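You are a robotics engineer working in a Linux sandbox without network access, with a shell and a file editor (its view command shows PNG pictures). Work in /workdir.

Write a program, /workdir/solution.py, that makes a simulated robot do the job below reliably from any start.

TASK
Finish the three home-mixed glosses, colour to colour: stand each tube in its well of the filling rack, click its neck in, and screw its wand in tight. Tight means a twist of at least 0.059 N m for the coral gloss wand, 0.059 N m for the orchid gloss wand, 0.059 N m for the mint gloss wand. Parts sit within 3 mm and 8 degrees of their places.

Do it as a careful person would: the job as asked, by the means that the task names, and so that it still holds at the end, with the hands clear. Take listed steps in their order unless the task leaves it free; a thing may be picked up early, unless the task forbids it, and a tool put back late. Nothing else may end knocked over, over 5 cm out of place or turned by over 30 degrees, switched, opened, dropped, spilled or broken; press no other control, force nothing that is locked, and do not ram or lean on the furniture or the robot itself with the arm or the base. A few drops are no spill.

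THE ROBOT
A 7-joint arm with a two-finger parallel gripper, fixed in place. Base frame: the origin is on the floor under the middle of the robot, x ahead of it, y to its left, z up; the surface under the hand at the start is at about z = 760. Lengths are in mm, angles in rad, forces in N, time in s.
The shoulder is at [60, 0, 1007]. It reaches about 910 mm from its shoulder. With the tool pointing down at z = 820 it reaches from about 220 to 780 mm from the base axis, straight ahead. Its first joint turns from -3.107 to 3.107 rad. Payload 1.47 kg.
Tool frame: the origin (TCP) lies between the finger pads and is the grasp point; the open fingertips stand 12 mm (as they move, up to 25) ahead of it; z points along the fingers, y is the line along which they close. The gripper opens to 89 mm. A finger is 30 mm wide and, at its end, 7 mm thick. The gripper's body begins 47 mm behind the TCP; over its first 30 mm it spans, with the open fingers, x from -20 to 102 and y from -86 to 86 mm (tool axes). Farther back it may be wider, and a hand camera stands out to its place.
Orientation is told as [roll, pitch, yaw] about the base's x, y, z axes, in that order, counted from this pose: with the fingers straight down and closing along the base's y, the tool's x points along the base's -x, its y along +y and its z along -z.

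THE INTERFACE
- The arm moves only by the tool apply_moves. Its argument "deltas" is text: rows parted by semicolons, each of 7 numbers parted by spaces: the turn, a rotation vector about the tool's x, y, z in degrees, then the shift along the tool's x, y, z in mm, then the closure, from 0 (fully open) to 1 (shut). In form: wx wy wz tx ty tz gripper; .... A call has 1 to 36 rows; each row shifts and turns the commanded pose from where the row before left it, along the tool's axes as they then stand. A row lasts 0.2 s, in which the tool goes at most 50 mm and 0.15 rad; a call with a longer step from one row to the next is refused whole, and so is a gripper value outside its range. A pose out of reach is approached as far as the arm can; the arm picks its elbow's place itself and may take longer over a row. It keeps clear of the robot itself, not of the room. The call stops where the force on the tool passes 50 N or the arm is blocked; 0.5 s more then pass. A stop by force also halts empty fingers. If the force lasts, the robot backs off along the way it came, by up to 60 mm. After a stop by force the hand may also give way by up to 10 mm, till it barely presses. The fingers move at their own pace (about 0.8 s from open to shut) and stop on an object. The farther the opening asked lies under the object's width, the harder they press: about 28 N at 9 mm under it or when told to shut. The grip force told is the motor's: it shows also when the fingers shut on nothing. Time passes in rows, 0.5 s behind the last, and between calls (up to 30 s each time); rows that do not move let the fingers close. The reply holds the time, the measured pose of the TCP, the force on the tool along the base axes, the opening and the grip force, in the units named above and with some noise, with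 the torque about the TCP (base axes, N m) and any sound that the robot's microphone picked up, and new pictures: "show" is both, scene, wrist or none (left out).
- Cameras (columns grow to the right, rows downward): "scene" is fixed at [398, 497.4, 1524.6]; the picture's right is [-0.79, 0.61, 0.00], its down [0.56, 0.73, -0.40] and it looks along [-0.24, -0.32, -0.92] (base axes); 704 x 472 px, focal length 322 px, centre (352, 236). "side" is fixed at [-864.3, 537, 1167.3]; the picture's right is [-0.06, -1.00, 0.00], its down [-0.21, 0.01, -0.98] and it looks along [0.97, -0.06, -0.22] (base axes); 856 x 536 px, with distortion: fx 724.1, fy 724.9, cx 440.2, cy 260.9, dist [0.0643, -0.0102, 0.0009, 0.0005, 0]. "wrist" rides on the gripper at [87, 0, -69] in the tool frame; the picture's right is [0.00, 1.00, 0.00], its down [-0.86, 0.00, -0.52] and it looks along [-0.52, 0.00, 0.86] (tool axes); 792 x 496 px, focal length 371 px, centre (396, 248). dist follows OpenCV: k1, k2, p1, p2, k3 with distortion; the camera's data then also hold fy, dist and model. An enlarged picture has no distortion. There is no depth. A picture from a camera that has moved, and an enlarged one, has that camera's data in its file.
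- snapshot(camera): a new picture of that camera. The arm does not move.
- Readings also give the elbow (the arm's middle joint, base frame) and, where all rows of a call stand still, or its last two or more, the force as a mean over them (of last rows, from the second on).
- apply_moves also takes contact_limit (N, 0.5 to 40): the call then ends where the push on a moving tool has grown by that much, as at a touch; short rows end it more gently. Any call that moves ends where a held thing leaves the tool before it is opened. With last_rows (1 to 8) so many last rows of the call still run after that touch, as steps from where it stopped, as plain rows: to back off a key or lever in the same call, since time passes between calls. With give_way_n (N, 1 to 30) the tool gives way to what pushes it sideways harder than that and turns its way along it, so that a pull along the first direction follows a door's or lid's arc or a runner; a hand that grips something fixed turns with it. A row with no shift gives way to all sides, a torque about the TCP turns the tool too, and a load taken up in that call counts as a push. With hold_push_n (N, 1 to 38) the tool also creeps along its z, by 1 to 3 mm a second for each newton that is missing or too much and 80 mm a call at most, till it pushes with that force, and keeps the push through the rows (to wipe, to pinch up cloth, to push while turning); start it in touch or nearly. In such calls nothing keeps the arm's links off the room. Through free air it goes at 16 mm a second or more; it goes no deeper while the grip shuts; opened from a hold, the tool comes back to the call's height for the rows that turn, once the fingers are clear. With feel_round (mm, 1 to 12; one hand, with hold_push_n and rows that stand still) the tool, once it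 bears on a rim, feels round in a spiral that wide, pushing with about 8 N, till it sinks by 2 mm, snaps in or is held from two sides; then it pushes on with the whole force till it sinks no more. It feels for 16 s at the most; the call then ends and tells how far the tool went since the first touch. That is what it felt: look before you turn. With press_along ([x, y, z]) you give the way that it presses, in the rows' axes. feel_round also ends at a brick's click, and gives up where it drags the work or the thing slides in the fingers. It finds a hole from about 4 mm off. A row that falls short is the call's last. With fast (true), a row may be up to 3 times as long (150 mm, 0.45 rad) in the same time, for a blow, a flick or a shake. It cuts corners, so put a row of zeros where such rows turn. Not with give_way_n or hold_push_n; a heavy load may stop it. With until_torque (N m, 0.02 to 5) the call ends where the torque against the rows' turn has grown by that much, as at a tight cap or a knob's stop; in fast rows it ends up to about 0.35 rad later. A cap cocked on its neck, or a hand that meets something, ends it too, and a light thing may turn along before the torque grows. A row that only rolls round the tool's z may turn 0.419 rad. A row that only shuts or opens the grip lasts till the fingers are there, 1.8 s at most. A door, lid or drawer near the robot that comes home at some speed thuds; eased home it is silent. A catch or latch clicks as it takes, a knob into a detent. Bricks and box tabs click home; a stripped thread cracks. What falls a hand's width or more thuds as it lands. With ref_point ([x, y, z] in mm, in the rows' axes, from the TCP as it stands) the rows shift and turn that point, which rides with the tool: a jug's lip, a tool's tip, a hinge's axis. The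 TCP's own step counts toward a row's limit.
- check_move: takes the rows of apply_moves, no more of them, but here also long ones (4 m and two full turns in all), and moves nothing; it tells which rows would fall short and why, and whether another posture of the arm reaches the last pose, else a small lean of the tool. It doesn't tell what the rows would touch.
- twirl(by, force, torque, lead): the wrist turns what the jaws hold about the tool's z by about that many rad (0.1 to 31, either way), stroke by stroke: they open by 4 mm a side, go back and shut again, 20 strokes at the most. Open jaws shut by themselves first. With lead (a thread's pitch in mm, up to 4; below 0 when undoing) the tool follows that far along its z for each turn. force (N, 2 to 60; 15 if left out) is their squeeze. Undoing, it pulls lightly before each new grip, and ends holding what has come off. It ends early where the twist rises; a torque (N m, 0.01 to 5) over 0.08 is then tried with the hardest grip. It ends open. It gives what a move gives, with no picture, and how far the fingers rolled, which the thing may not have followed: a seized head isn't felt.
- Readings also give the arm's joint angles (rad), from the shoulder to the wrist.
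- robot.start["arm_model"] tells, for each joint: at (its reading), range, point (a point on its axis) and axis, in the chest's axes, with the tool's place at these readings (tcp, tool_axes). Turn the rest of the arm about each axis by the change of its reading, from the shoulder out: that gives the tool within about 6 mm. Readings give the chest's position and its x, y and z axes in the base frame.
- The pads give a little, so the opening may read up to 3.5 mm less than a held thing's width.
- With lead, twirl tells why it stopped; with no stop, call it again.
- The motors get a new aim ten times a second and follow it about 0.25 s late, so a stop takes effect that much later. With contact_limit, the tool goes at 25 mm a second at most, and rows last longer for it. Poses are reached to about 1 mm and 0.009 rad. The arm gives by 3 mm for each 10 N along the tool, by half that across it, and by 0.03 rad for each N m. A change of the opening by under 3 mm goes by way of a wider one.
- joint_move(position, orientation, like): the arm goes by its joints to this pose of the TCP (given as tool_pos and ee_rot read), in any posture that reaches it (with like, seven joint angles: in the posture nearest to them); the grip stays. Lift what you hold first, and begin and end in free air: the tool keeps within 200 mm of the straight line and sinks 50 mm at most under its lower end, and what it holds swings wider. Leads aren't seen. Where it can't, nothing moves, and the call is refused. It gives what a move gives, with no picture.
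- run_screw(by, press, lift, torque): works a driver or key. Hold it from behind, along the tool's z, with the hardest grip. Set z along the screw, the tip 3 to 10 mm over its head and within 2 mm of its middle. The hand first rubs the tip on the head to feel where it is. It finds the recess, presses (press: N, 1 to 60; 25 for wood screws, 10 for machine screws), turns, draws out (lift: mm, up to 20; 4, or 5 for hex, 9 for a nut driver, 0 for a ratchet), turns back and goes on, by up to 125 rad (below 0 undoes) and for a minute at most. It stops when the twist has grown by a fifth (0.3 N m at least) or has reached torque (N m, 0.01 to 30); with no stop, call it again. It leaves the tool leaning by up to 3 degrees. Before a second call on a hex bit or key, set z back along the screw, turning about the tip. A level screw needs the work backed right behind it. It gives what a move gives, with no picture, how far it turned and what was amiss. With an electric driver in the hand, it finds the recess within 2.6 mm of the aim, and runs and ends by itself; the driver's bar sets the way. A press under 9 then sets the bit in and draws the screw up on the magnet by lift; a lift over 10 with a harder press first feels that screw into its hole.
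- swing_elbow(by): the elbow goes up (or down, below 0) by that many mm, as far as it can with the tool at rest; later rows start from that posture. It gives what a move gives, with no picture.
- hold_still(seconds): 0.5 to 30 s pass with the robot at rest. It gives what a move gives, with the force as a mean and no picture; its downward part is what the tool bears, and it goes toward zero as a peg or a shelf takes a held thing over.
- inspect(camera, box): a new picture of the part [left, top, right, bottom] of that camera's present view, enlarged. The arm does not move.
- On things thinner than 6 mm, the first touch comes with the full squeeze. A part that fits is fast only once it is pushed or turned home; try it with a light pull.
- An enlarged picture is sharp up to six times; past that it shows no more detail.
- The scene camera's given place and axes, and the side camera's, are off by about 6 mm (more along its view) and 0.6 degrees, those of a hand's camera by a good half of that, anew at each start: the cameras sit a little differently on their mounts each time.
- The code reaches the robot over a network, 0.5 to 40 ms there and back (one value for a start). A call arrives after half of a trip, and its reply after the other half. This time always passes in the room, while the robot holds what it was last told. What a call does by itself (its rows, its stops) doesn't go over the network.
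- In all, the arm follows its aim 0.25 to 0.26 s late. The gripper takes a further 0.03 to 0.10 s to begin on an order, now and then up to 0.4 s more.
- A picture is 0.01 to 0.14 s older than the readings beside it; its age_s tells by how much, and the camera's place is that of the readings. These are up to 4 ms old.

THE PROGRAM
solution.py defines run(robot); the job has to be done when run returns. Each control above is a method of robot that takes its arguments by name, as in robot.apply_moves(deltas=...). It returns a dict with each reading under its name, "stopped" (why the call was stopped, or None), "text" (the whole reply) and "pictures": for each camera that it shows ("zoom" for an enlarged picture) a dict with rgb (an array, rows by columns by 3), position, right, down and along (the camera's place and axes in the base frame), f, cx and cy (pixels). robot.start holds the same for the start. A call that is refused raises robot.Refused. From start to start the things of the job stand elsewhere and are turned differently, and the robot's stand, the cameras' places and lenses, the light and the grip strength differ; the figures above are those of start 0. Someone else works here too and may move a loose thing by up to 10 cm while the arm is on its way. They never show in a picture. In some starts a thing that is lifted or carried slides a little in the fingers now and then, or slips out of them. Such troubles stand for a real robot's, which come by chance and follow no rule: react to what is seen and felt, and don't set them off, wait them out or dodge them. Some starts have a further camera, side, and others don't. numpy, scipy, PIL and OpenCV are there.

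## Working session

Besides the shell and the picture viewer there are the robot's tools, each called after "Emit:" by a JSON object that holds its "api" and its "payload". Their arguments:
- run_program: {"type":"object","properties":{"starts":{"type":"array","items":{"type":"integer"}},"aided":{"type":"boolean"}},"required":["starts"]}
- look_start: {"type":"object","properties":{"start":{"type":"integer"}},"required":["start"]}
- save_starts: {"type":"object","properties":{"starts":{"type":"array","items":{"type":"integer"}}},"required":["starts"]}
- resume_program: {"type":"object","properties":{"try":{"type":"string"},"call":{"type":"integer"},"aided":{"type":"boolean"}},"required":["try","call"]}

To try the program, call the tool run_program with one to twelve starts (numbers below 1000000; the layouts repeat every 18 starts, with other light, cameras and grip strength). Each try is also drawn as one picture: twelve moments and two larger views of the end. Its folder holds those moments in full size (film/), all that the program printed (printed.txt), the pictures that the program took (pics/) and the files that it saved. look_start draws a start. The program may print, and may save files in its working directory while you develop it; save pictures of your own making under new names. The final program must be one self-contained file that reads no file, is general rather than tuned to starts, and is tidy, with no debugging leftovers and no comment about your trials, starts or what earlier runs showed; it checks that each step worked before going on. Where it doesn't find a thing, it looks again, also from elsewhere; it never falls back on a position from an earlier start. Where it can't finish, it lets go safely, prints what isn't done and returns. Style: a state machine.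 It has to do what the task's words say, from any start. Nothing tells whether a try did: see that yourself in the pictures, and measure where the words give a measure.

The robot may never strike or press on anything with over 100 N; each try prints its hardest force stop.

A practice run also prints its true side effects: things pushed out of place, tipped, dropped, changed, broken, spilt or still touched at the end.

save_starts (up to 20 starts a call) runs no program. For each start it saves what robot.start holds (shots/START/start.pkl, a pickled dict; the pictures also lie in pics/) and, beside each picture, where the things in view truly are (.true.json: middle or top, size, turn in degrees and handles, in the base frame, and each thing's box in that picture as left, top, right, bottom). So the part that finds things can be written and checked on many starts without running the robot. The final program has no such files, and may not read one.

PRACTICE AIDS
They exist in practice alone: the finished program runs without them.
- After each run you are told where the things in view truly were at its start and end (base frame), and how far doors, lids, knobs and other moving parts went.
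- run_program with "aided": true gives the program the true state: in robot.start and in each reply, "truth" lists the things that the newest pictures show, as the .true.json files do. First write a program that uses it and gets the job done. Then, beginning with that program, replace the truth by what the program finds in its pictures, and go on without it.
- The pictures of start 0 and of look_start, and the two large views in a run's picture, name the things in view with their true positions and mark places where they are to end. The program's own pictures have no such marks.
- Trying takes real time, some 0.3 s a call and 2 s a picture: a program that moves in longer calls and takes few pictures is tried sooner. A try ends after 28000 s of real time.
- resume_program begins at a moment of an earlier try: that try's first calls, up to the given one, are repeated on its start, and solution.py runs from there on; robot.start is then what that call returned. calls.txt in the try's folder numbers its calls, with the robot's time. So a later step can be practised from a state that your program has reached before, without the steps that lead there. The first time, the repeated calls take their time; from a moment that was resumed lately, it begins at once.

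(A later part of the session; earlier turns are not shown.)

View /workdir/m_scene0.png

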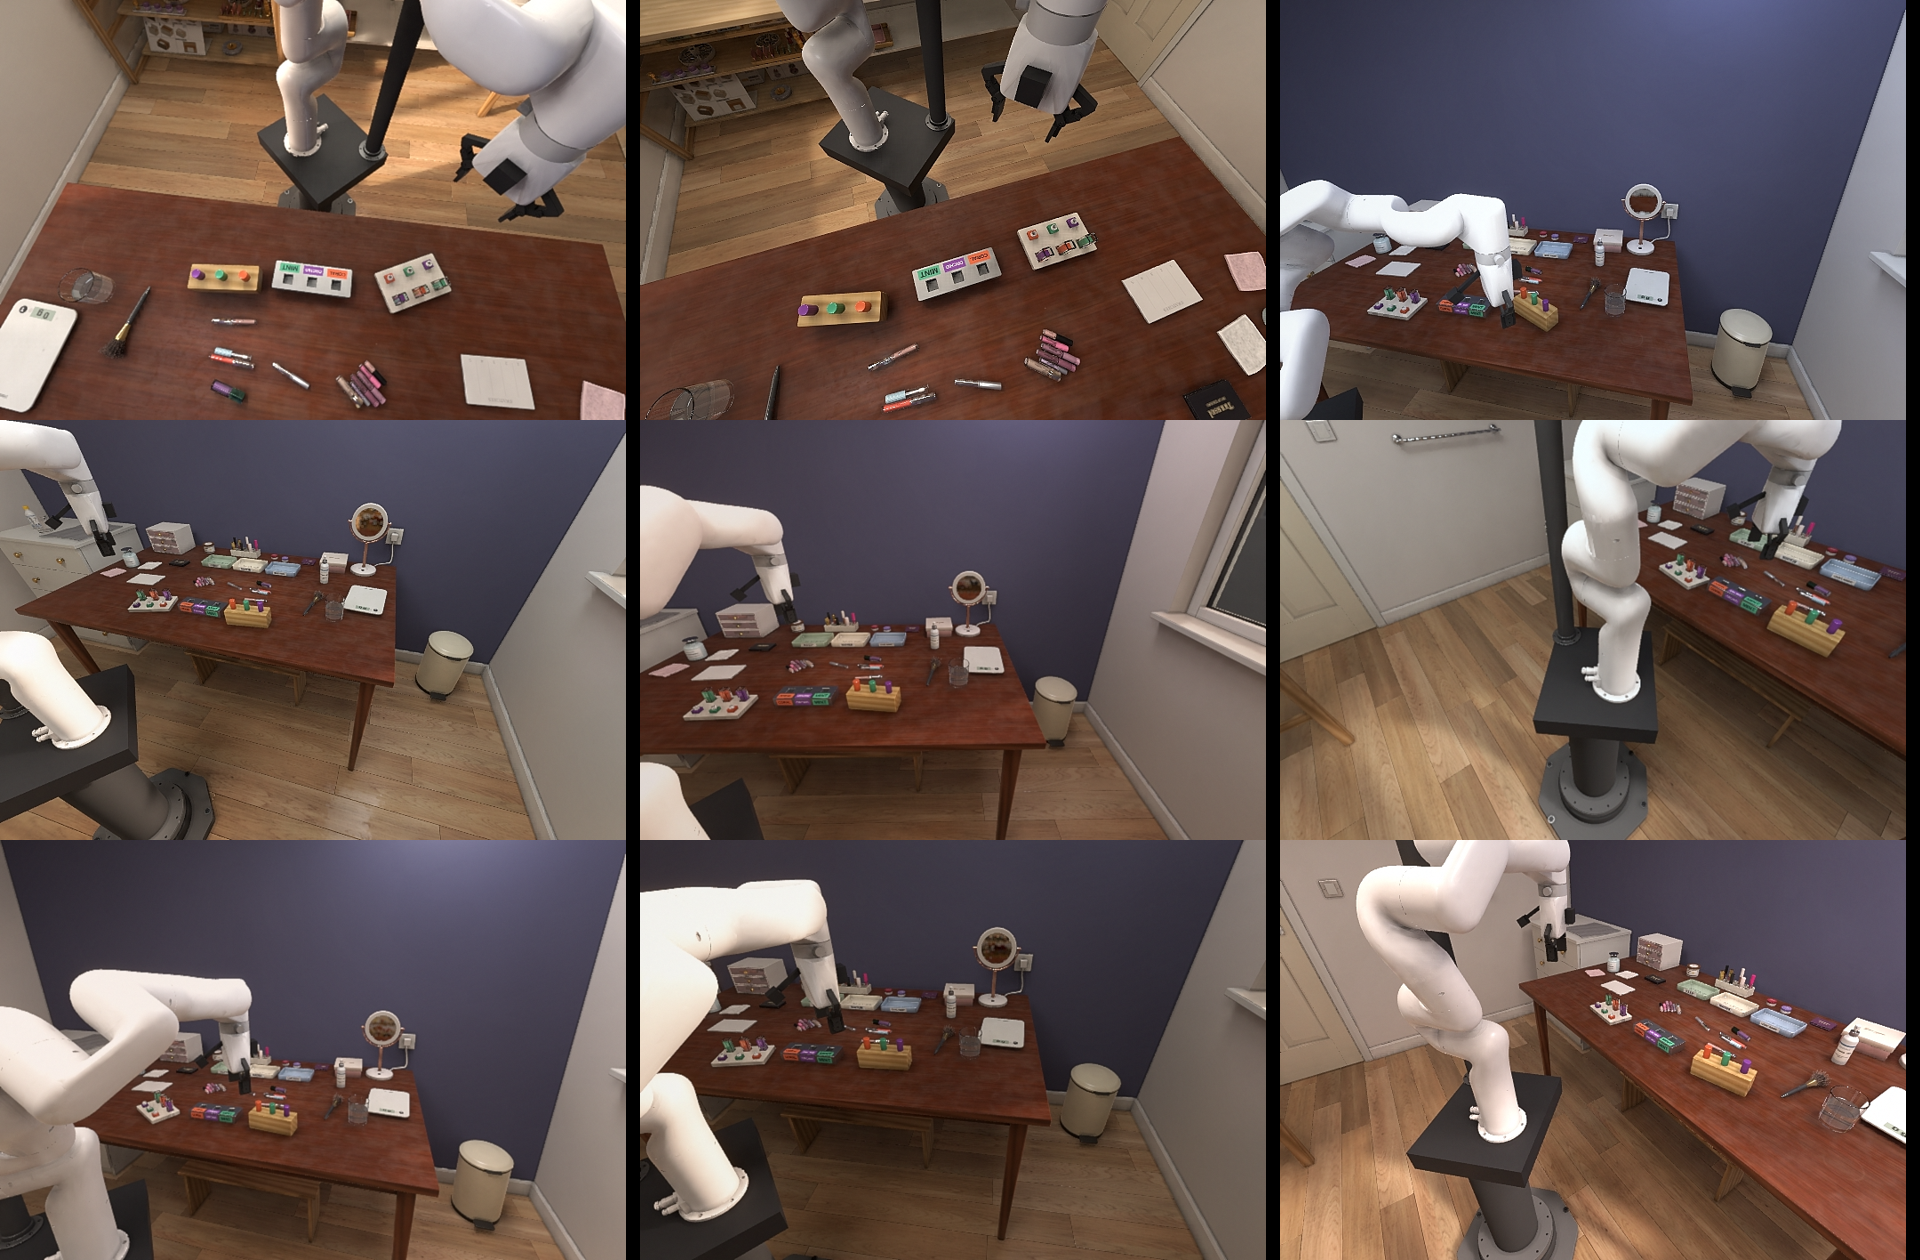

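View /workdir/m_wrist0.png

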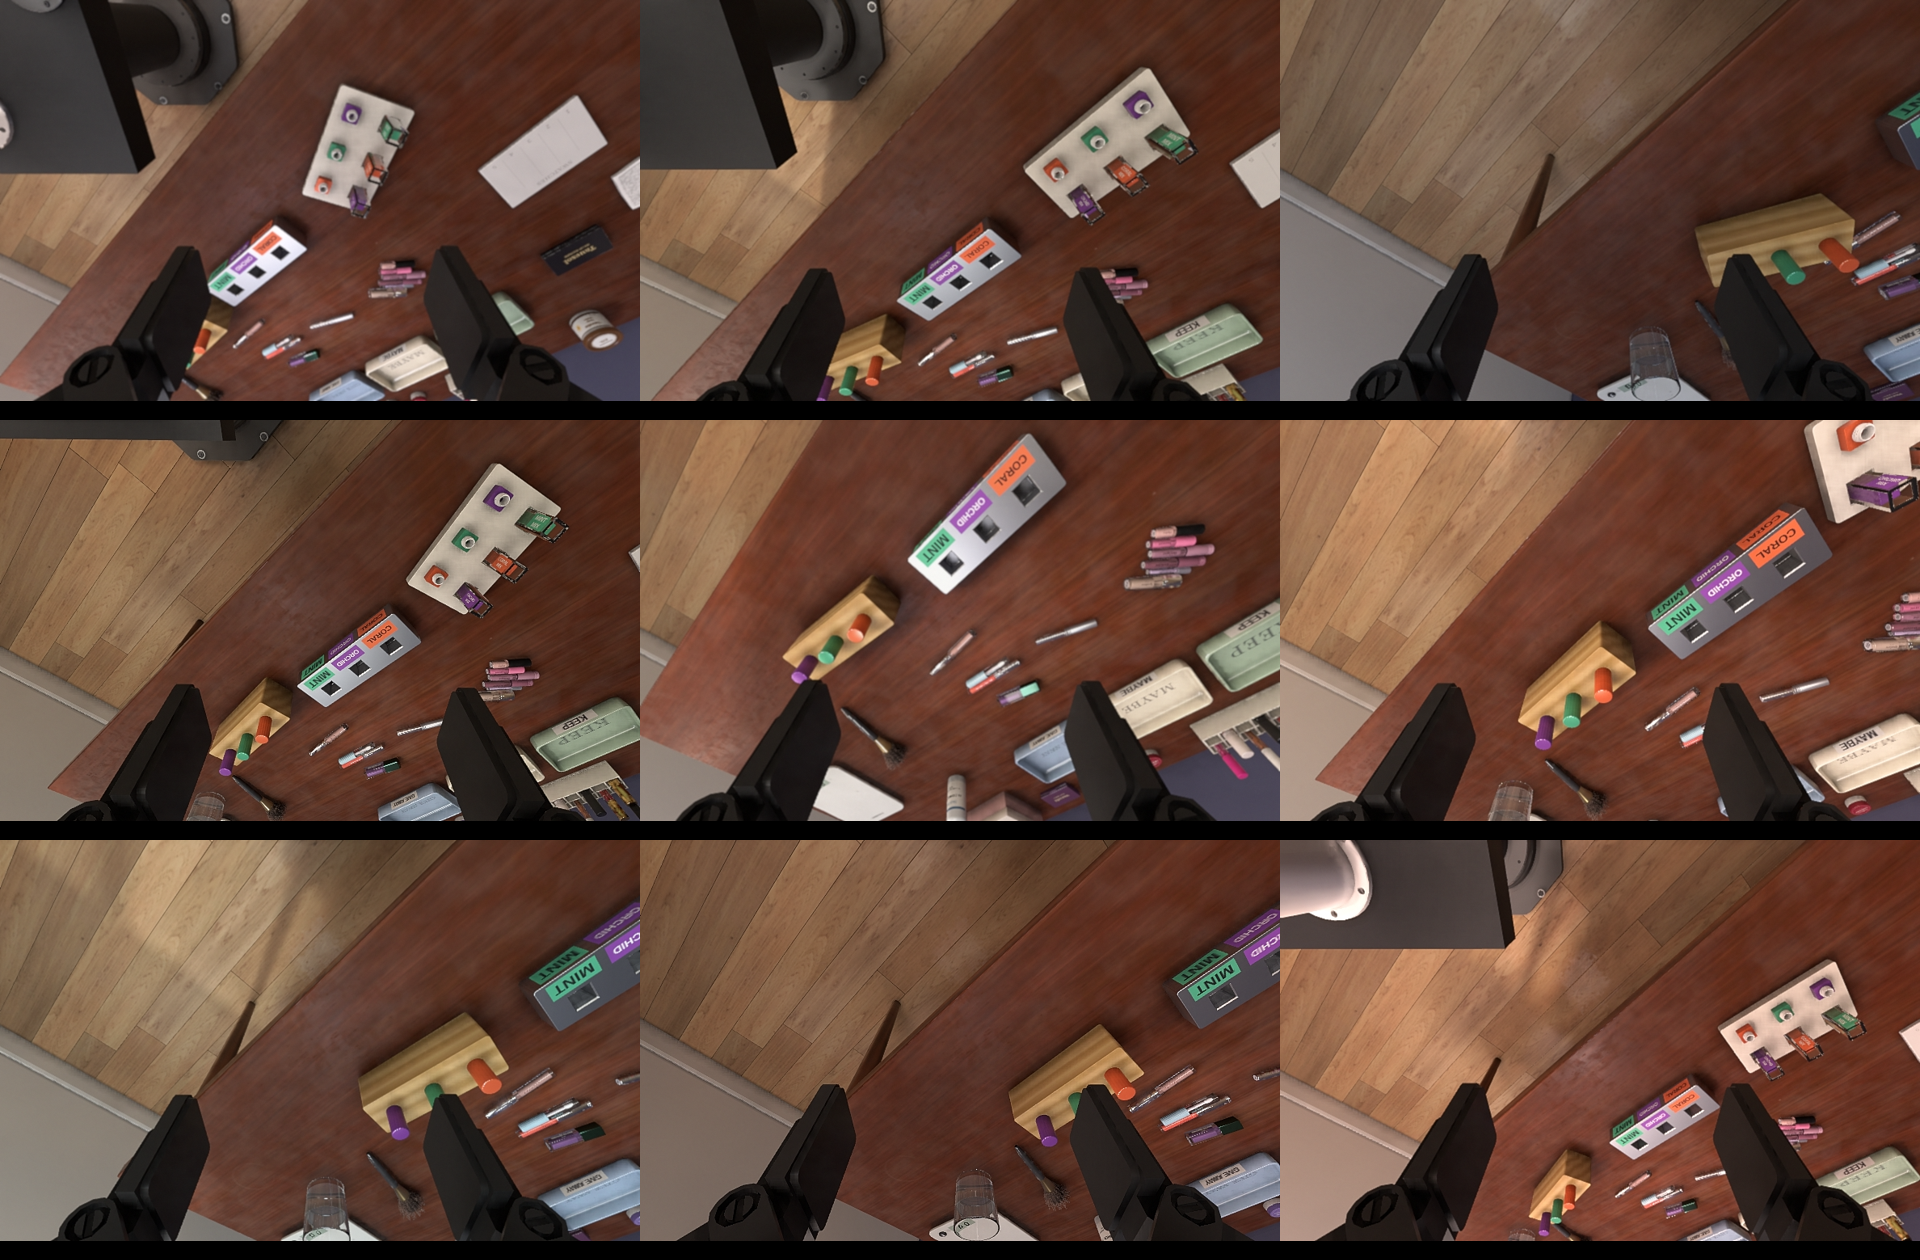

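```bash
mkdir -p /workdir/dev; cd /workdir; cat > dev/lib0.py <<'E'
import numpy as np, pickle, time
from scipy.spatial.transform import Rotation as Rot
from PIL import Image
R0=np.diag([-1.,1.,-1.])
def rot_of(rpy): return Rot.from_euler('xyz',rpy).as_matrix()@R0
def down(yaw_deg,tilt=0.):
    return Rot.from_euler('z',yaw_deg,degrees=True).as_matrix()@R0@Rot.from_euler('y',tilt,degrees=True).as_matrix()
class Arm:
    def __init__(s,robot):
        s.r=robot; s.last=robot.start; s.grip=0.; s.sync(); s.truth={}; s.note(robot.start); s.n=0
    def note(s,rep):
        s.last=rep
        for t in rep.get('truth') or []:
            s.truth[t['name']]=t
    def sync(s):
        s.p=np.array(s.last['tool_pos'],float); s.R=rot_of(s.last['ee_rot'])
    def rows(s,p,R,step=45.,ang=0.14,grip=None,n=None):
        g=s.grip if grip is None else grip
        rv=Rot.from_matrix(s.R.T@R).as_rotvec()
        n=n or max(1,int(np.ceil(max(np.linalg.norm(p-s.p)/step,np.linalg.norm(rv)/ang))))
        out=[];Rc=s.R
        for i in range(n):
            d=Rc.T@(p-s.p)/n
            out.append(list(np.degrees(rv/n))+list(d)+[g]); Rc=Rc@Rot.from_rotvec(rv/n).as_matrix()
        s.p=np.array(p,float);s.R=R;s.grip=g
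        return out
    def run(s,rows,tag='',**k):
        for i in range(0,len(rows),36):
            rep=s.r.apply_moves(deltas='; '.join(' '.join('%.4f'%v for v in r) for r in rows[i:i+36]),**k)
            s.note(rep)
        s.pr(tag)
        if rep['stopped']: s.sync()
        return rep
    def pr(s,tag):
        rep=s.last
        print(tag,'t',rep['time'],'cmd',np.round(s.p,1),'pos',rep['tool_pos'],np.round(np.degrees(rep['ee_rot']),2),'F',rep['ft_force'],'M',rep['moment'],'op',rep['opening'],rep['gripper_force'],'stop',rep['stopped'],[l for l in rep['text'].split('\n') if 'sound' in l])
    def go(s,p,R=None,tag='',step=45.,grip=None,still=0,**k):
        rows=s.rows(np.array(p,float),s.R if R is None else R,step=step,grip=grip)
        rows+=[[0]*6+[s.grip]]*still
        return s.run(rows,tag,**k)
    def setgrip(s,g,tag='grip',**k):
        s.grip=g
        return s.run([[0]*6+[g]],tag,**k)
    def save(s,name,pic):
        pickle.dump(dict(pic=pic,rep={k:v for k,v in s.last.items() if k!='pictures'}),open(name+'.pkl','wb'))
        Image.fromarray(np.asarray(pic['rgb']).astype(np.uint8)).save(name+'.png')
    def snap(s,name,cam='wrist'):
        rep=s.r.snapshot(camera=cam); 
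        for t in rep.get('truth') or []: s.truth[t['name']]=t
        pic=rep['pictures'][cam]; s.save(name,pic); return pic
    def zoom(s,name,P,half,cam='wrist',pic=None):
        u,v=proj(pic,P); H,W=pic['rgb'].shape[:2]
        box=[int(max(0,u-half*1.5)),int(max(0,v-half)),int(min(W,u+half*1.5)),int(min(H,v+half))]
        rep=s.r.inspect(camera=cam,box=box); z=rep['pictures']['zoom']; s.save(name,z); return z
def proj(c,P):
    d=np.asarray(P,float)-c['position']; z=d@np.array(c['along'])
    return np.stack([c['cx']+c['f']*(d@np.array(c['right']))/z,c['cy']+c['f']*(d@np.array(c['down']))/z],-1)
E
cat > dev/e1.py <<'E'
def run(robot):
    a=Arm(robot); T=a.truth
    print(robot.start.get('truth'))
    def c(n): return np.array(T[n]['centre'],float)
    def view(name,P,yaw,dist,tilt=0,half=70):
        R=down(yaw,tilt); cam=np.array([87,0,-69.]); al=np.array([-.5175,0,.8557]); dn=np.array([-.8557,0,-.5175])
        p=P-R@(cam+al*dist-dn*0.15*dist)
        a.go(p,R,name,still=2)
        pic=a.snap(name); z=a.zoom(name+'_z',P,half,pic=pic); print(z['rgb'].shape,z['f'],z['cx'],z['cy'],{k:v for k,v in z.items() if k!='rgb'})
    yb=T['tube board']['yaw']+90
    view('tube',c('coral gloss tube'),yb,260)
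    view('neck',c('mint gloss neck'),yb,240,half=40)
    view('neck_low',c('mint gloss neck')+[0,0,0],yb,260,tilt=-25,half=50)
    a.go(a.p+[0,0,80],down(yb))
    view('rack',c('filling rack')+[0,0,17],45,240)
    view('rack_top',c('filling rack')+[0,0,17],45,240,tilt=25)
    a.go(a.p+[0,0,60],down(45))
    view('wand',c('mint gloss wand')+[0,0,25],T['mint gloss wand']['yaw']+90,260)
    print(a.last['text']); print(a.last.keys())
E
cat dev/lib0.py dev/e1.py > solution.py
```

```text
(no output)
```

Emit:
{"api": "run_program", "payload": {"starts": [0], "aided": true}}

```text
start 0: the program ran to its end; ended at 19 s after 20 calls; force stops 0; side effects: none; picture: runs/002_start0/film.png
truly, at the start (base frame, mm): coral gloss tube middle [126.0, 585.0, 795.0], turned -19.0 degrees; orchid gloss tube middle [179.0, 567.0, 795.0], turned -19.0 degrees; mint gloss tube middle [73.0, 603.0, 795.0], turned -19.0 degrees; coral gloss neck middle [161.0, 514.0, 782.0], turned -19.0 degrees; coral gloss wand middle [453.0, 295.0, 815.0], turned -38.0 degrees; orchid gloss neck middle [55.0, 550.0, 782.0], turned -19.0 degrees; orchid gloss wand middle [540.0, 224.0, 815.0], turned -38.0 degrees; mint gloss neck middle [108.0, 532.0, 782.0], turned -19.0 degrees; mint gloss wand middle [497.0, 259.0, 815.0], turned -38.0 degrees; tube board middle [117.0, 558.0, 768.0], turned -19.0 degrees; filling rack middle [322.0, 393.0, 777.0], turned -45.0 degrees
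truly, at the end (base frame, mm): coral gloss tube middle [126.0, 585.0, 795.0], turned -19.0 degrees; orchid gloss tube middle [179.0, 567.0, 795.0], turned -19.0 degrees; mint gloss tube middle [73.0, 603.0, 795.0], turned -19.0 degrees; coral gloss neck middle [161.0, 514.0, 782.0], turned -19.0 degrees; coral gloss wand middle [453.0, 295.0, 815.0], turned -38.0 degrees; orchid gloss neck middle [55.0, 550.0, 782.0], turned -19.0 degrees; orchid gloss wand middle [540.0, 224.0, 815.0], turned -38.0 degrees; mint gloss neck middle [108.0, 532.0, 782.0], turned -19.0 degrees; mint gloss wand middle [497.0, 259.0, 815.0], turned -38.0 degrees; wand block middle [497.0, 259.0, 791.0], turned -39.0 degrees; nude lip gloss wand middle [541.0, 352.0, 767.0], turned -129.0 degrees; nude lip gloss middle [526.0, 364.0, 767.0], turned -129.0 degrees; clear lip gloss wand middle [583.0, 412.0, 767.0], turned -139.0 degrees; clear lip gloss middle [570.0, 426.0, 767.0], turned -139.0 degrees; coral lip gloss middle [600.0, 414.0, 767.0], turned 41.0 degrees; filling rack middle [322.0, 393.0, 777.0], turned -45.0 degrees
 3) 1838.7 396.0 535.7 {'position': array([ 45. , 349.6, 960. ]), 'right': array([-0.9457,  0.3249, -0.0021]), 'down': array([0.1795, 0.528 , 0.8301]), 'along': array([ 0.2708,  0.7847, -0.5576]), 'f': 1838.7, 'cx': 396.0, 'cy': 535.7, 'age_s': 0.035}
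 t 9.6 cmd [  79.9  450.5 1013.4] pos [79.8, 450.0, 1012.8] [-0.11  0.23 70.87] F [0.2, -0.4, -0.2] M [0.04, -0.02, -0.03] op 88.8 0.0 stop None []
rack t 11.7 cmd [317.5 388.5 949. ] pos [317.9, 388.4, 949.0] [-0.23  0.   45.09] F [0.1, 0.3, 0.1] M [-0.01, -0.05, 0.01] op 88.8 0.0 stop None []
(496, 792, 3) 1313.4 396.0 460.6 {'position': array([ 257.2,  328.3, 1018.4]), 'right': array([-0.7095,  0.7047, -0.0027]), 'down': array([0.6015, 0.6075, 0.5188]), 'along': array([ 0.3673,  0.3664, -0.8549]), 'f': 1313.4, 'cx': 396.0, 'cy': 460.6, 'age_s': 0.031}
rack_top t 14.2 cmd [364.2 435.2 937.2] pos [364.9, 436.5, 937.8] [-0.11 25.04 45.09] F [-0.3, -0.3, 0.2] M [-0.01, -0.01, 0.0] op 88.8 0.0 stop None []
(496, 792, 3) 1313.4 399.5 464.1 {'position': array([ 330.5,  402.6, 1037.6]), 'right': array([-7.105e-01,  7.038e-01, -1.000e-04]), 'down': array([0.6996, 0.7063, 0.108 ]), 'along': array([ 0.0761,  0.0766, -0.9942]), 'f': 1313.4, 'cx': 399.5, 'cy': 464.1, 'age_s': 0.045}
 t 16.4 cmd [364.2 435.2 997.2] pos [364.4, 435.6, 997.0] [ 0.29  0.17 45.09] F [-0.2, 0.2, -0.1] M [0.01, 0.0, 0.0] op 88.8 0.1 stop None []
wand t 18.9 cmd [ 488.3  247.8 1013.7] pos [490.4, 247.9, 1012.0] [ 0.11 -0.11 51.8 ] F [-0.3, -0.5, 0.0] M [0.0, -0.02, -0.03] op 88.8 0.1 stop None []
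(496, 792, 3) 1313.4 392.5 460.6 {'position': array([ 437.1,  180.7, 1081.3]), 'right': array([-0.7867,  0.6173,  0.0021]), 'down': array([0.5285, 0.6719, 0.5189]), 'along': array([ 0.319 ,  0.4092, -0.8549]), 'f': 1313.4, 'cx': 392.5, 'cy': 460.6, 'age_s': 0.025}
time: 18.9
tool_pos: [490.4, 247.9, 1012.0]
ee_rot: [0.002, -0.002, 0.904]
ft_force: [-0.3, -0.5, 0.0]
mean force: [0.28, -0.26, 0.05]
moment: [0.0, -0.02, -0.03]
opening: 88.8
gripper_force: 0.1
joint angles: [-0.771, 0.632, 1.639, 1.796, -0.637, 1.428, -3.058]
elbow: [217.1, -80.5, 1243.7]
joints allow a turn about the tool's z of: [6.283, -0.175]
chest position: [0.1, -0.0, 1006.9]
chest axes: [[1.0, 0.0, 0.0], [0.0, 1.0, 0.0], [0.0, 0.0, 1.0]]
dict_keys(['stopped', 'text', 'time', 'tool_pos', 'ee_rot', 'ft_force', 'mean force', 'moment', 'opening', 'gripper_force', 'joint angles', 'elbow', "joints allow a turn about the tool's z of", 'chest position', 'chest axes', 'truth', 'pictures'])
```

```bash
cd /workdir; ls runs/002_start0 runs/002_start0/*/; cat runs/002_start0/printed.txt | cut -c1-300 | head -12; cat runs/002_start0/calls.txt | cut -c1-150 | head -5
```

```text
runs/002_start0:
calls.txt
film
film.png
neck.pkl
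neck.png
neck_low.pkl
neck_low.png
neck_low_z.pkl
neck_low_z.png
neck_z.pkl
neck_z.png
pics
printed.txt
rack.pkl
rack.png
rack_top.pkl
rack_top.png
rack_top_z.pkl
rack_top_z.png
rack_z.pkl
rack_z.png
solution.py
tube.pkl
tube.png
tube_z.pkl
tube_z.png
wand.pkl
wand.png
wand_z.pkl
wand_z.png

runs/002_start0/film/:
00_0s.png
01_0s.png
02_5s.png
03_5s.png
04_5s.png
05_12s.png
06_12s.png
07_19s.png
08_19s.png
09_19s.png
10_19s.png
11_19s.png

runs/002_start0/pics/:
000_scene.json
000_scene.png
000_side.json
000_side.png
000_wrist.json
000_wrist.png
002_wrist.json
002_wrist.png
003_zoom.json
003_zoom.png
005_wrist.json
005_wrist.png
006_zoom.json
006_zoom.png
009_wrist.json
009_wrist.png
010_zoom.json
010_zoom.png
014_wrist.json
014_wrist.png
015_zoom.json
015_zoom.png
017_wrist.json
017_wrist.png
018_zoom.json
018_zoom.png
022_wrist.json
022_wrist.png
023_zoom.json
023_zoom.png
[{'name': 'coral gloss tube', 'centre': [126.0, 585.0, 795.0], 'size': [22.0, 22.0, 58.0], 'yaw': -19.0, 'tilt': 0, 'foot_top_z': [766.0, 824.0]}, {'name': 'orchid gloss tube', 'centre': [179.0, 567.0, 795.0], 'size': [22.0, 22.0, 58.0], 'yaw': -19.0, 'tilt': 0, 'foot_top_z': [766.0, 824.0]}, {'name
tube t 2.8 cmd [121.4 571.6 968.7] pos [122.1, 571.5, 968.3] [ 0.11  0.11 70.99] F [-0.4, 0.6, 0.1] M [-0.03, -0.02, -0.01] op 88.8 0.1 stop None []
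(496, 792, 3) 1313.4 396.0 453.5 {'position': array([  94.1,  490.5, 1037.8]), 'right': array([-0.946 ,  0.3242,  0.0021]), 'down': array([0.2786, 0.8096, 0.5167]), 'along': array([ 0.1658,  0.4893, -0.8562]), 'f': 1313.4, 'cx': 396.0, 'cy': 453.5, 'age_s': 0.047}
neck t 5.0 cmd [105.9 526.  937. ] pos [105.9, 526.2, 936.1] [ 0.11  0.11 70.99] F [0.7, 0.3, 0.4] M [0.02, 0.04, 0.01] op 88.8 0.0 stop None []
(496, 792, 3) 2298.4 402.2 613.8 {'position': array([  78.6,  445.7, 1005.9]), 'right': array([-0.946 ,  0.3242,  0.0024]), 'down': array([0.2787, 0.8096, 0.5167]), 'along': array([ 0.1655,  0.4895, -0.8562]), 'f': 2298.4, 'cx': 402.2, 'cy': 613.8, 'age_s': 0.037}
neck_low t 7.4 cmd [ 79.9 450.5 933.4] pos [79.5, 450.2, 933.6] [ -0.17 -24.87  70.99] F [-1.1, -0.5, -0.2] M [0.0, 0.0, 0.0] op 88.8 0.0 stop None []
(496, 792, 3) 1838.7 396.0 535.7 {'position': array([ 45. , 349.6, 960. ]), 'right': array([-0.9457,  0.3249, -0.0021]), 'down': array([0.1795, 0.528 , 0.8301]), 'along': array([ 0.2708,  0.7847, -0.5576]), 'f': 1838.7, 'cx': 396.0, 'cy': 535.7, 'age_s': 0.035}
 t 9.6 cmd [  79.9  450.5 1013.4] pos [79.8, 450.0, 1012.8] [-0.11  0.23 70.87] F [0.2, -0.4, -0.2] M [0.04, -0.02, -0.03] op 88.8 0.0 stop None []
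rack t 11.7 cmd [317.5 388.5 949. ] pos [317.9, 388.4, 949.0] [-0.23  0.   45.09] F [0.1, 0.3, 0.1] M [-0.01, -0.05, 0.01] op 88.8 0.0 stop None []
(496, 792, 3) 1313.4 396.0 460.6 {'position': array([ 257.2,  328.3, 1018.4]), 'right': array([-0.7095,  0.7047, -0.0027]), 'down': array([0.6015, 0.6075, 0.5188]), 'along': array([ 0.3673,  0.3664, -0.8549]), 'f': 1313.4, 'cx': 396.0, 'cy': 460.6, 'age_s': 0.031}
rack_top t 14.2 cmd [364.2 435.2 937.2] pos [364.9, 436.5, 937.8] [-0.11 25.04 45.09] F [-0.3, -0.3, 0.2] M [-0.01, -0.01, 0.0] op 88.8 0.0 stop None []
(496, 792, 3) 1313.4 399.5 464.1 {'position': array([ 330.5,  402.6, 1037.6]), 'right': array([-7.105e-01,  7.038e-01, -1.000e-04]), 'down': array([0.6996, 0.7063, 0.108 ]), 'along': array([ 0.0761,  0.0766, -0.9942]), 'f': 1313.4, 'cx': 399.5, 'cy': 464.1, 'age_s': 0.045}
1 2.8 s apply_moves
2 2.9 s snapshot
3 3.2 s inspect
4 5.0 s apply_moves
5 5.0 s snapshot
```

```bash
cd /workdir; cat > mont.py <<'E'
import sys
from PIL import Image, ImageDraw
out=sys.argv[1]; cols=int(sys.argv[2]); W=int(sys.argv[3]); fs=sys.argv[4:]
ims=[Image.open(f).convert('RGB') for f in fs]
ims=[im.resize((W,int(im.height*W/im.width)),Image.LANCZOS) for im in ims]
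H=max(im.height for im in ims); rows=(len(ims)+cols-1)//cols
M=Image.new('RGB',(W*cols,H*rows))
for i,im in enumerate(ims):
    ImageDraw.Draw(im).text((3,3),'/'.join(fs[i].split('/')[-3:]),fill=(255,255,0)); M.paste(im,((i%cols)*W,(i//cols)*H))
M.save(out)
E
cd runs/002_start0; python3 ../../mont.py /workdir/m.png 2 792 tube_z.png neck_z.png neck_low_z.png rack_z.png rack_top_z.png wand_z.png;  python3 ../../mont.py /workdir/m2.png 2 792 tube.png neck_low.png rack.png wand.png
```

```text
(no output)
```

View /workdir/m.png

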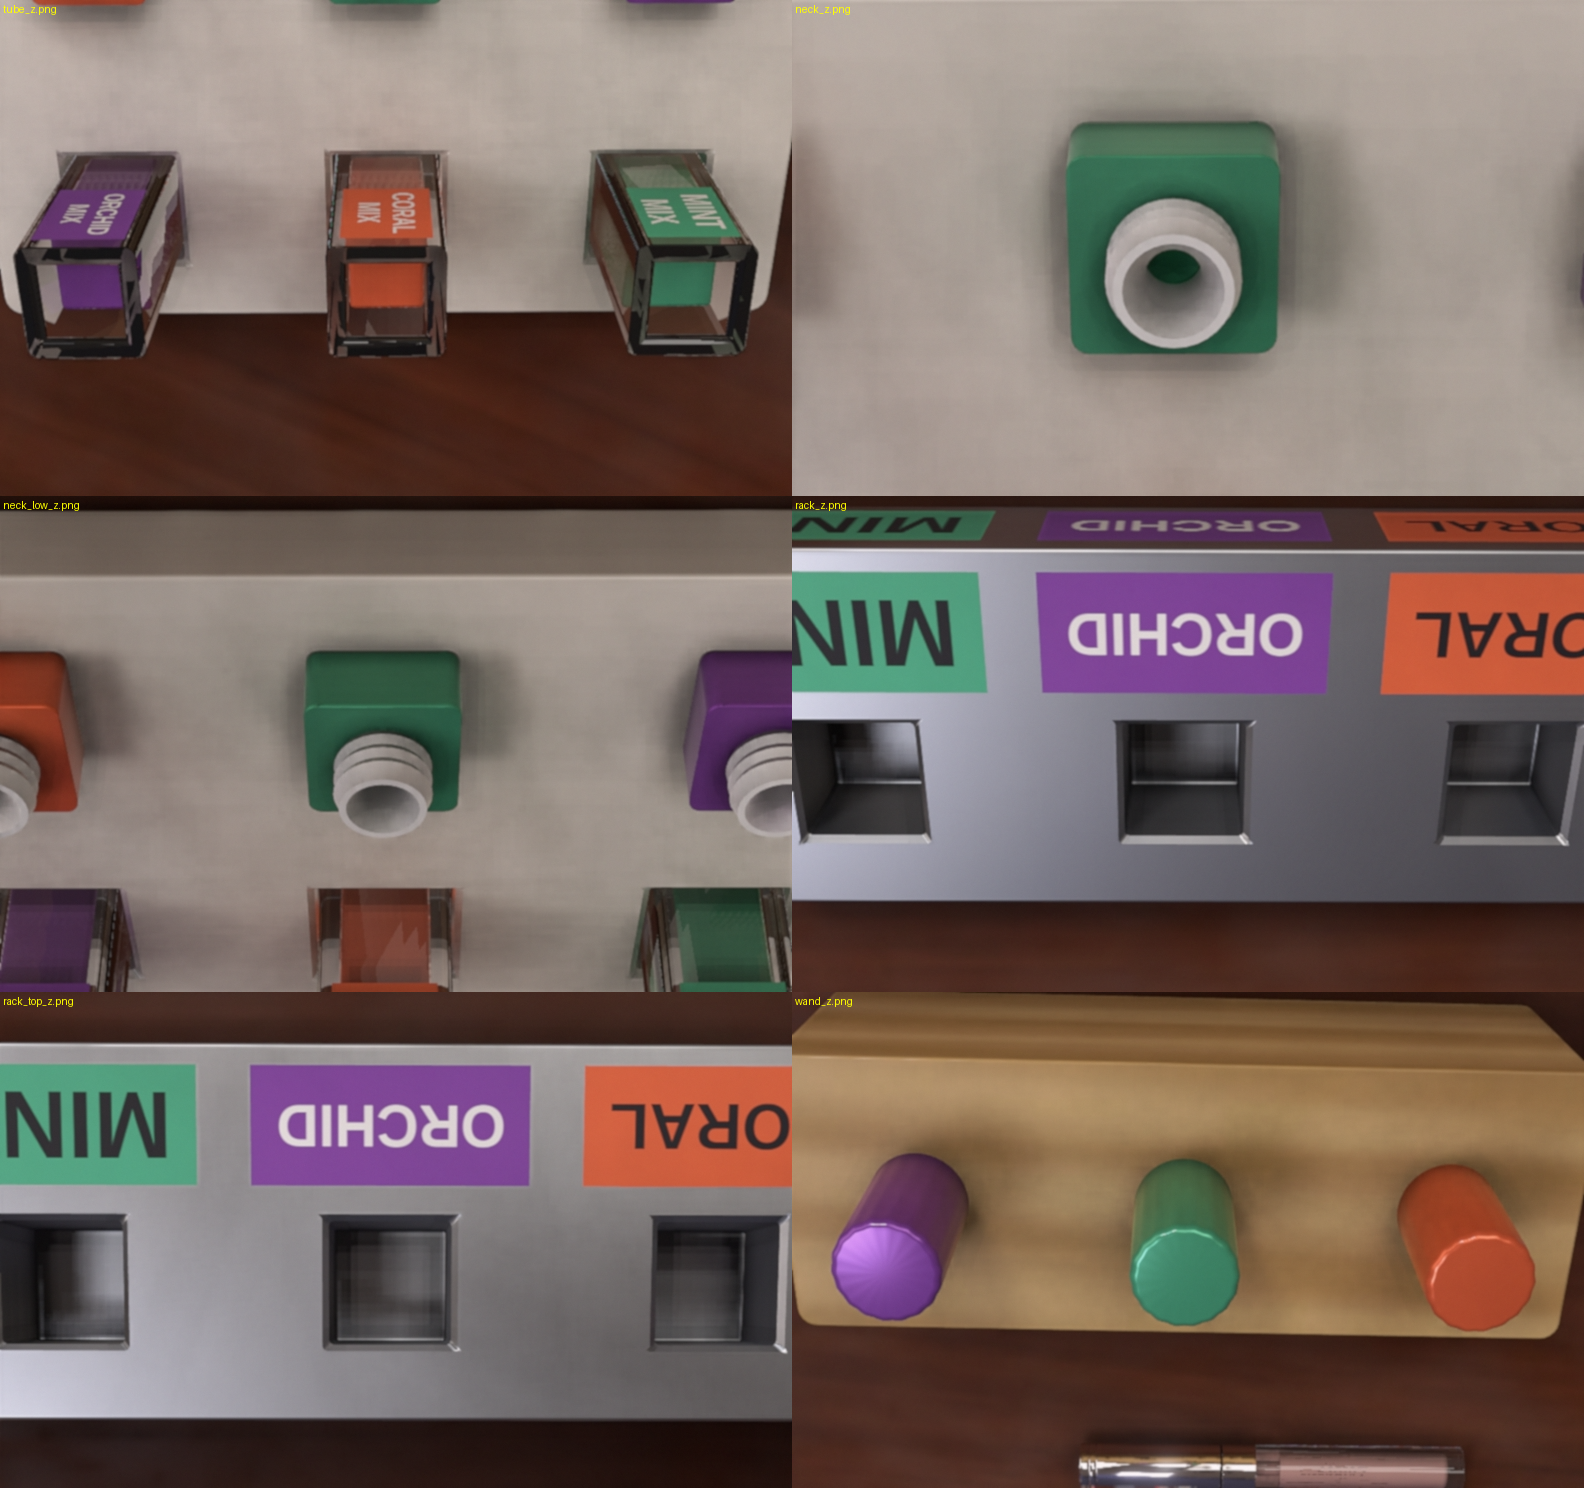

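View /workdir/m2.png

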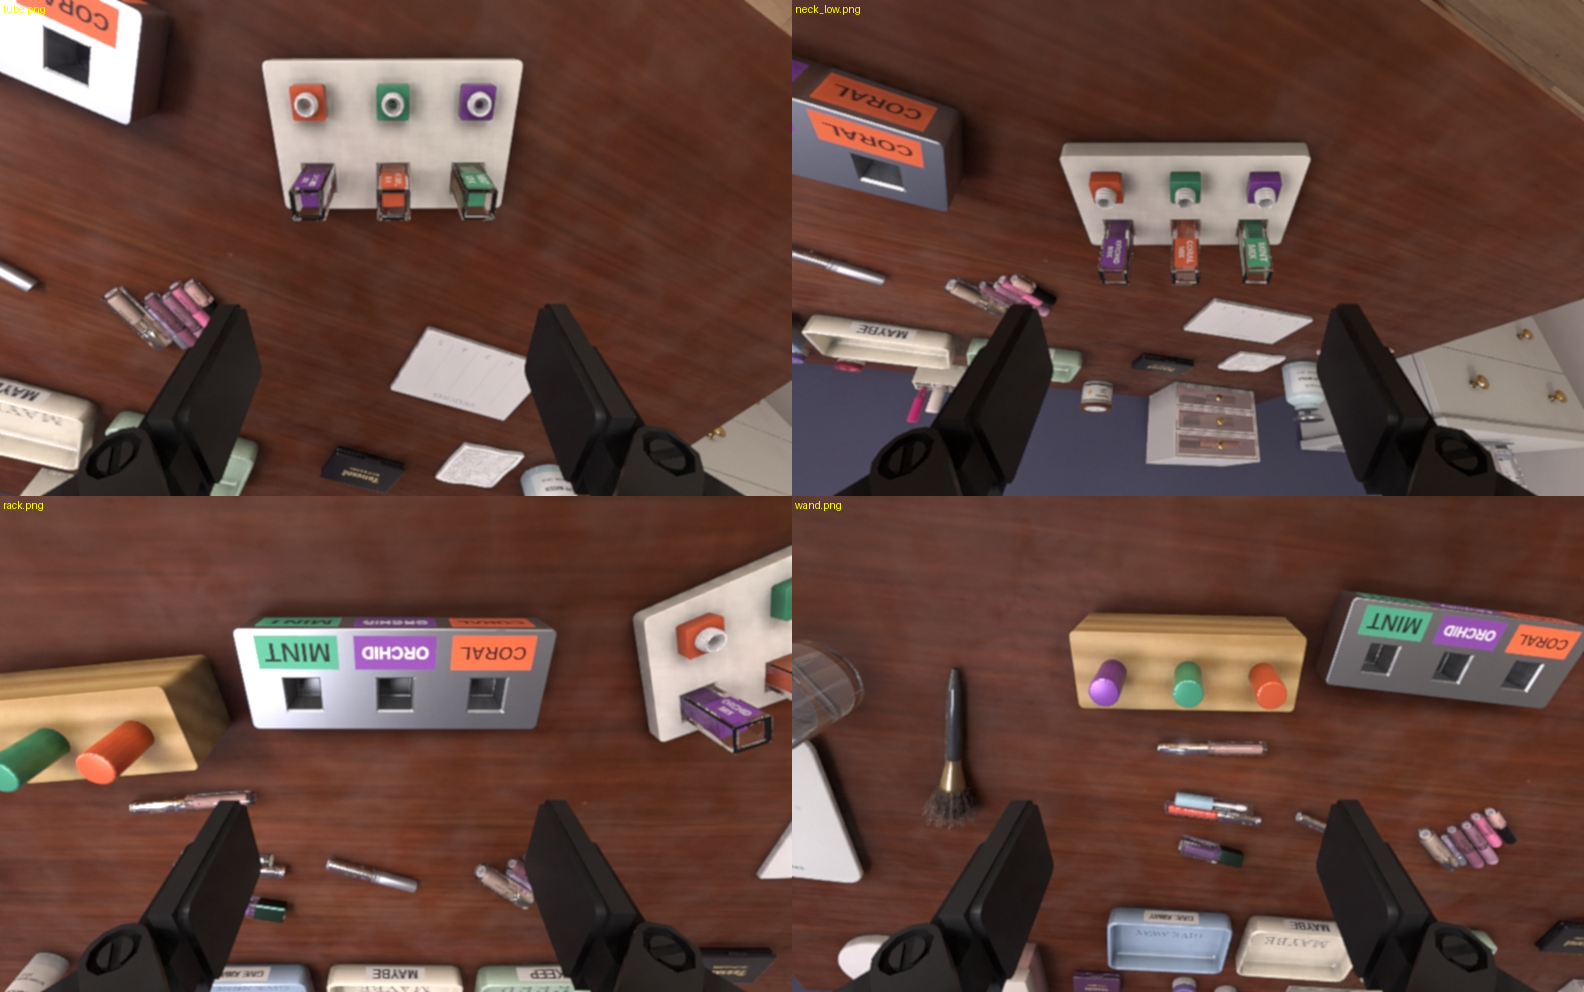

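```bash
cd /workdir; cat > dev/e2.py <<'E'
def run(robot):
    a=Arm(robot); T=a.truth
    def c(n): return np.array(T[n]['centre'],float)
    def view(name,P,yaw,dist,tilt=0,half=70,off=0.15):
        R=down(yaw,tilt); cam=np.array([87,0,-69.]); al=np.array([-.5175,0,.8557]); dn=np.array([-.8557,0,-.5175])
        p=P-R@(cam+al*dist-dn*off*dist)
        a.go(p,R,name,still=2)
        pic=a.snap(name); z=a.zoom(name+'_z',P,half,pic=pic); print(a.last['joint angles'])
    P=c('filling rack')+[0,0,17]
    view('r0',P,-45,300,half=135)
    view('r1',P,-90,300,half=120,tilt=15)
    view('r2',P,-135,240,half=115)
    view('r3',P,-135,300,half=100,tilt=-20)
    view('r4',P,-135,280,half=100,tilt=25)
    view('r5',P,-225,300,half=135)
    view('r6',P,-200,400,half=100,tilt=10,off=0.35)
    yb=T['tube board']['yaw']-90
    P=c('tube board')+[0,0,18]
    view('b0',P,yb,280,half=100)
    view('b1',P,yb+90,280,half=120)
    view('b2',P,yb+180,280,half=100,tilt=-20)
    view('b3',P,yb+135,260,half=130,tilt=25)
    yb=T['mint gloss wand']['yaw']-90
    P=c('mint gloss wand')+[0,0,35]
    a.go(a.p+[0,0,90],down(-45))
    view('w0',P,yb,280,half=100)
    view('w1',P,yb+90,280,half=120)
    view('w2',P,yb,260,half=100,tilt=-30)
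    a.go([150,450,900],down(0),still=2)
    s=robot.start['pictures']['side']
    for g in (0,0.5,0.6,0.75,1):
        a.setgrip(g); a.zoom('f%d'%(g*100),a.p+[0,0,25],45,cam='side',pic=s); a.snap('fw%d'%(g*100))
    a.go([150,450,900],down(-90),still=2)
    a.zoom('fside',a.p+[0,0,25],45,cam='side',pic=s)
E
cat dev/lib0.py dev/e2.py > solution.py
```

```text
(no output)
```

Emit:
{"api": "run_program", "payload": {"starts": [0], "aided": true}}

```text
start 0: the program ran to its end; ended at 70 s after 61 calls; force stops 0; side effects: none; picture: runs/003_start0/film.png
truly, at the start (base frame, mm): coral gloss tube middle [126.0, 585.0, 795.0], turned -19.0 degrees; orchid gloss tube middle [179.0, 567.0, 795.0], turned -19.0 degrees; mint gloss tube middle [73.0, 603.0, 795.0], turned -19.0 degrees; coral gloss neck middle [161.0, 514.0, 782.0], turned -19.0 degrees; coral gloss wand middle [453.0, 295.0, 815.0], turned -38.0 degrees; orchid gloss neck middle [55.0, 550.0, 782.0], turned -19.0 degrees; orchid gloss wand middle [540.0, 224.0, 815.0], turned -38.0 degrees; mint gloss neck middle [108.0, 532.0, 782.0], turned -19.0 degrees; mint gloss wand middle [497.0, 259.0, 815.0], turned -38.0 degrees; tube board middle [117.0, 558.0, 768.0], turned -19.0 degrees; filling rack middle [322.0, 393.0, 777.0], turned -45.0 degrees
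truly, at the end (base frame, mm): coral gloss tube middle [126.0, 585.0, 795.0], turned -19.0 degrees; orchid gloss tube middle [179.0, 567.0, 795.0], turned -19.0 degrees; mint gloss tube middle [73.0, 603.0, 795.0], turned -19.0 degrees; coral gloss neck middle [161.0, 514.0, 782.0], turned -19.0 degrees; coral gloss wand middle [453.0, 295.0, 815.0], turned -38.0 degrees; orchid gloss neck middle [55.0, 550.0, 782.0], turned -19.0 degrees; orchid gloss wand middle [540.0, 224.0, 815.0], turned -38.0 degrees; mint gloss neck middle [108.0, 532.0, 782.0], turned -19.0 degrees; mint gloss wand middle [497.0, 259.0, 815.0], turned -38.0 degrees; filling rack middle [322.0, 393.0, 777.0], turned -45.0 degrees; tube board middle [117.0, 558.0, 768.0], turned -19.0 degrees; wand block middle [497.0, 259.0, 791.0], turned -39.0 degrees; peach mini lip gloss middle [337.0, 639.0, 767.0], turned 6.0 degrees; pink mini lip gloss middle [352.0, 640.0, 766.0], turned 6.0 degrees; nude lip gloss middle [526.0, 364.0, 767.0], turned -129.0 degrees
, -0.4, -0.1] M [-0.02, 0.0, 0.02] op 88.8 0.1 stop None []
[1.208, 0.394, 0.314, 1.513, -0.124, 1.253, 0.298]
b1 t 29.2 cmd [ 96.2 565.1 978.3] pos [96.7, 565.7, 978.5] [  0.11   0.06 -19.08] F [0.1, 0.8, 0.0] M [-0.02, 0.0, 0.02] op 88.8 0.1 stop None []
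[1.033, 0.367, 0.571, 1.595, -0.206, 1.237, -1.168]
b2 t 33.4 cmd [ 88.9 476.3 959.2] pos [90.0, 477.1, 959.3] [  0.   -20.    70.87] F [-0.4, 0.0, 0.3] M [0.02, -0.04, 0.05] op 88.8 0.1 stop None []
[0.944, -0.204, 0.581, 2.367, 0.021, 0.609, -2.859]
b3 t 36.9 cmd [171.4 584.5 949.4] pos [171.9, 585.4, 950.1] [-0.11 24.69 25.78] F [0.4, -0.3, 0.8] M [0.0, -0.01, -0.02] op 88.8 0.0 stop None []
[1.002, 0.798, 0.473, 1.007, 0.01, 1.662, -2.203]
 t 40.3 cmd [ 171.4  584.5 1039.4] pos [171.2, 585.5, 1039.8] [  0.    -0.11 -44.98] F [-1.2, 0.5, -0.2] M [-0.02, -0.03, -0.04] op 88.8 0.1 stop None []
w0 t 43.5 cmd [ 510.5  276.3 1042.3] pos [509.6, 275.8, 1042.5] [ 1.1000e-01  0.0000e+00 -1.2811e+02] F [-0.6, -0.4, 0.5] M [0.05, 0.02, -0.02] op 88.8 0.1 stop None []
[0.703, 0.168, -0.169, 1.621, 0.028, 1.354, -0.375]
w1 t 47.7 cmd [ 479.7  272.5 1042.3] pos [479.9, 273.4, 1042.8] [  0.17   0.   -37.93] F [0.9, -0.8, -0.3] M [0.03, 0.02, 0.02] op 88.8 0.1 stop None []
[0.625, 0.072, -0.051, 1.74, 0.005, 1.326, -1.908]
w2 t 51.2 cmd [558.  337.1 993.3] pos [540.5, 322.6, 1004.3] [  -4.58  -23.72 -106.34] F [-0.2, 0.6, -0.5] M [0.01, -0.01, -0.04] op 88.8 0.1 stop None []
[0.721, 1.016, -0.232, 0.377, -0.012, 2.129, -0.712]
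 t 56.7 cmd [150. 450. 900.] pos [114.2, 302.0, 922.7] [ 7.39 -0.29 19.71] F [-0.5, -0.4, 0.1] M [0.02, 0.0, -0.01] op 88.8 0.1 stop None []
grip t 57.5 cmd [150. 450. 900.] pos [114.3, 302.1, 922.7] [ 7.39 -0.29 19.6 ] F [0.4, -0.5, -0.3] M [-0.04, 0.01, -0.01] op 88.8 0.0 stop None []
grip t 59.5 cmd [150. 450. 900.] pos [114.3, 302.1, 922.7] [ 7.39 -0.29 19.6 ] F [0.9, 0.4, -0.2] M [-0.02, 0.02, 0.01] op 44.6 0.0 stop None []
grip t 61.4 cmd [150. 450. 900.] pos [114.3, 302.1, 922.7] [ 7.39 -0.29 19.6 ] F [-0.9, -0.8, 0.0] M [-0.02, 0.0, 0.03] op 35.8 0.0 stop None []
grip t 63.2 cmd [150. 450. 900.] pos [114.3, 302.1, 922.7] [ 7.39 -0.29 19.6 ] F [-0.1, 0.2, 1.0] M [-0.02, -0.02, 0.0] op 22.1 0.1 stop None []
grip t 65.2 cmd [150. 450. 900.] pos [114.3, 302.1, 922.7] [ 7.39 -0.29 19.6 ] F [0.9, -0.1, -0.9] M [0.0, -0.02, 0.0] op 0.0 22.4 stop None []
 t 69.5 cmd [150. 450. 900.] pos [114.6, 302.2, 923.1] [  0.52   7.68 -70.59] F [0.3, 0.4, -1.0] M [0.0, 0.01, 0.0] op 0.0 22.4 stop None []
```

```bash
cd /workdir/runs/003_start0; head -16 printed.txt | cut -c1-130; python3 -c "
import pickle
print(pickle.load(open('w2.pkl','rb'))['rep']['text'])
print(pickle.load(open('w2.pkl','rb'))['rep'].keys())"; python3 ../../mont.py /workdir/m.png 3 640 r[0-6]_z.png b?_z.png w[01]_z.png f0.png f75.png
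```

```text
r0 t 2.4 cmd [ 301.  414. 1005.] pos [301.2, 414.5, 1004.9] [ -0.11   0.   -44.75] F [-0.4, 0.6, 0.1] M [-0.03, -0.02, -0.01] op 8
[1.258, 0.012, -0.215, 1.918, 0.003, 1.213, -1.319]
r1 t 5.3 cmd [ 322.   367.1 1005.5] pos [322.1, 367.3, 1006.0] [  0.    15.01 -89.9 ] F [-0.4, -0.2, -0.2] M [0.0, 0.05, -0.02] op
[1.223, -0.246, -0.318, 2.239, 0.105, 0.932, -0.719]
r2 t 8.4 cmd [326.5 397.5 949. ] pos [327.0, 398.5, 949.3] [ 0.0000e+00  1.1000e-01 -1.3499e+02] F [-0.9, 0.3, -0.4] M [0.0, 0.0, 
[1.171, 0.049, -0.194, 2.037, 0.01, 1.054, 0.187]
r3 t 10.9 cmd [392.8 463.8 982.1] pos [393.7, 463.3, 982.4] [-1.1000e-01 -2.0110e+01 -1.3487e+02] F [0.5, -0.4, -0.6] M [0.02, -0.
[1.014, 0.744, -0.18, 0.908, 0.155, 1.85, 0.089]
r4 t 14.0 cmd [278.6 349.6 977.6] pos [278.9, 349.6, 977.5] [  -0.23   24.98 -134.87] F [0.2, 0.1, 0.6] M [0.0, 0.02, 0.03] op 88.
[1.171, -0.478, -0.124, 2.615, -0.295, 0.595, 0.471]
r5 t 18.2 cmd [ 343.  372. 1005.] pos [343.7, 372.3, 1004.8] [-1.1000e-01 -2.3000e-01  1.3499e+02] F [-0.7, 0.3, 0.1] M [0.0, 0.01
[0.908, -0.028, 0.01, 1.965, 0.003, 1.204, 1.703]
r6 t 20.8 cmd [ 265.8  413.5 1134.5] pos [265.9, 413.5, 1135.1] [-1.100e-01  1.008e+01  1.602e+02] F [-0.3, -0.2, -0.3] M [0.0, 0.
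[1.023, -0.045, 0.173, 1.621, -0.168, 1.559, 1.543]
b0 t 25.0 cmd [124.1 578.8 978.3] pos [124.6, 579.5, 977.9] [  -0.11    0.11 -109.03] F [0.1, -0.4, -0.1] M [-0.02, 0.0, 0.02] op 
[1.208, 0.394, 0.314, 1.513, -0.124, 1.253, 0.298]
time: 51.2
tool_pos: [540.5, 322.6, 1004.3]
ee_rot: [-0.08, -0.414, -1.856]
ft_force: [-0.2, 0.6, -0.5]
moment: [0.01, -0.01, -0.04]
opening: 88.8
gripper_force: 0.1
joint angles: [0.721, 1.016, -0.232, 0.377, -0.012, 2.129, -0.712]
elbow: [273.9, 170.7, 1120.0]
out of reach, approached as far as the arm can: row 10 (row 10: the arm is stretched; short by 7.0 mm and 0.087 rad)
joints allow a turn about the tool's z of: [3.84, -2.443]
chest position: [0.1, -0.0, 1006.9]
chest axes: [[1.0, 0.0, 0.0], [0.0, 1.0, 0.0], [0.0, 0.0, 1.0]]
dict_keys(['stopped', 'text', 'time', 'tool_pos', 'ee_rot', 'ft_force', 'moment', 'opening', 'gripper_force', 'joint angles', 'elbow', 'out of reach, approached as far as the arm can', "joints allow a turn about the tool's z of", 'chest position', 'chest axes', 'truth'])
```

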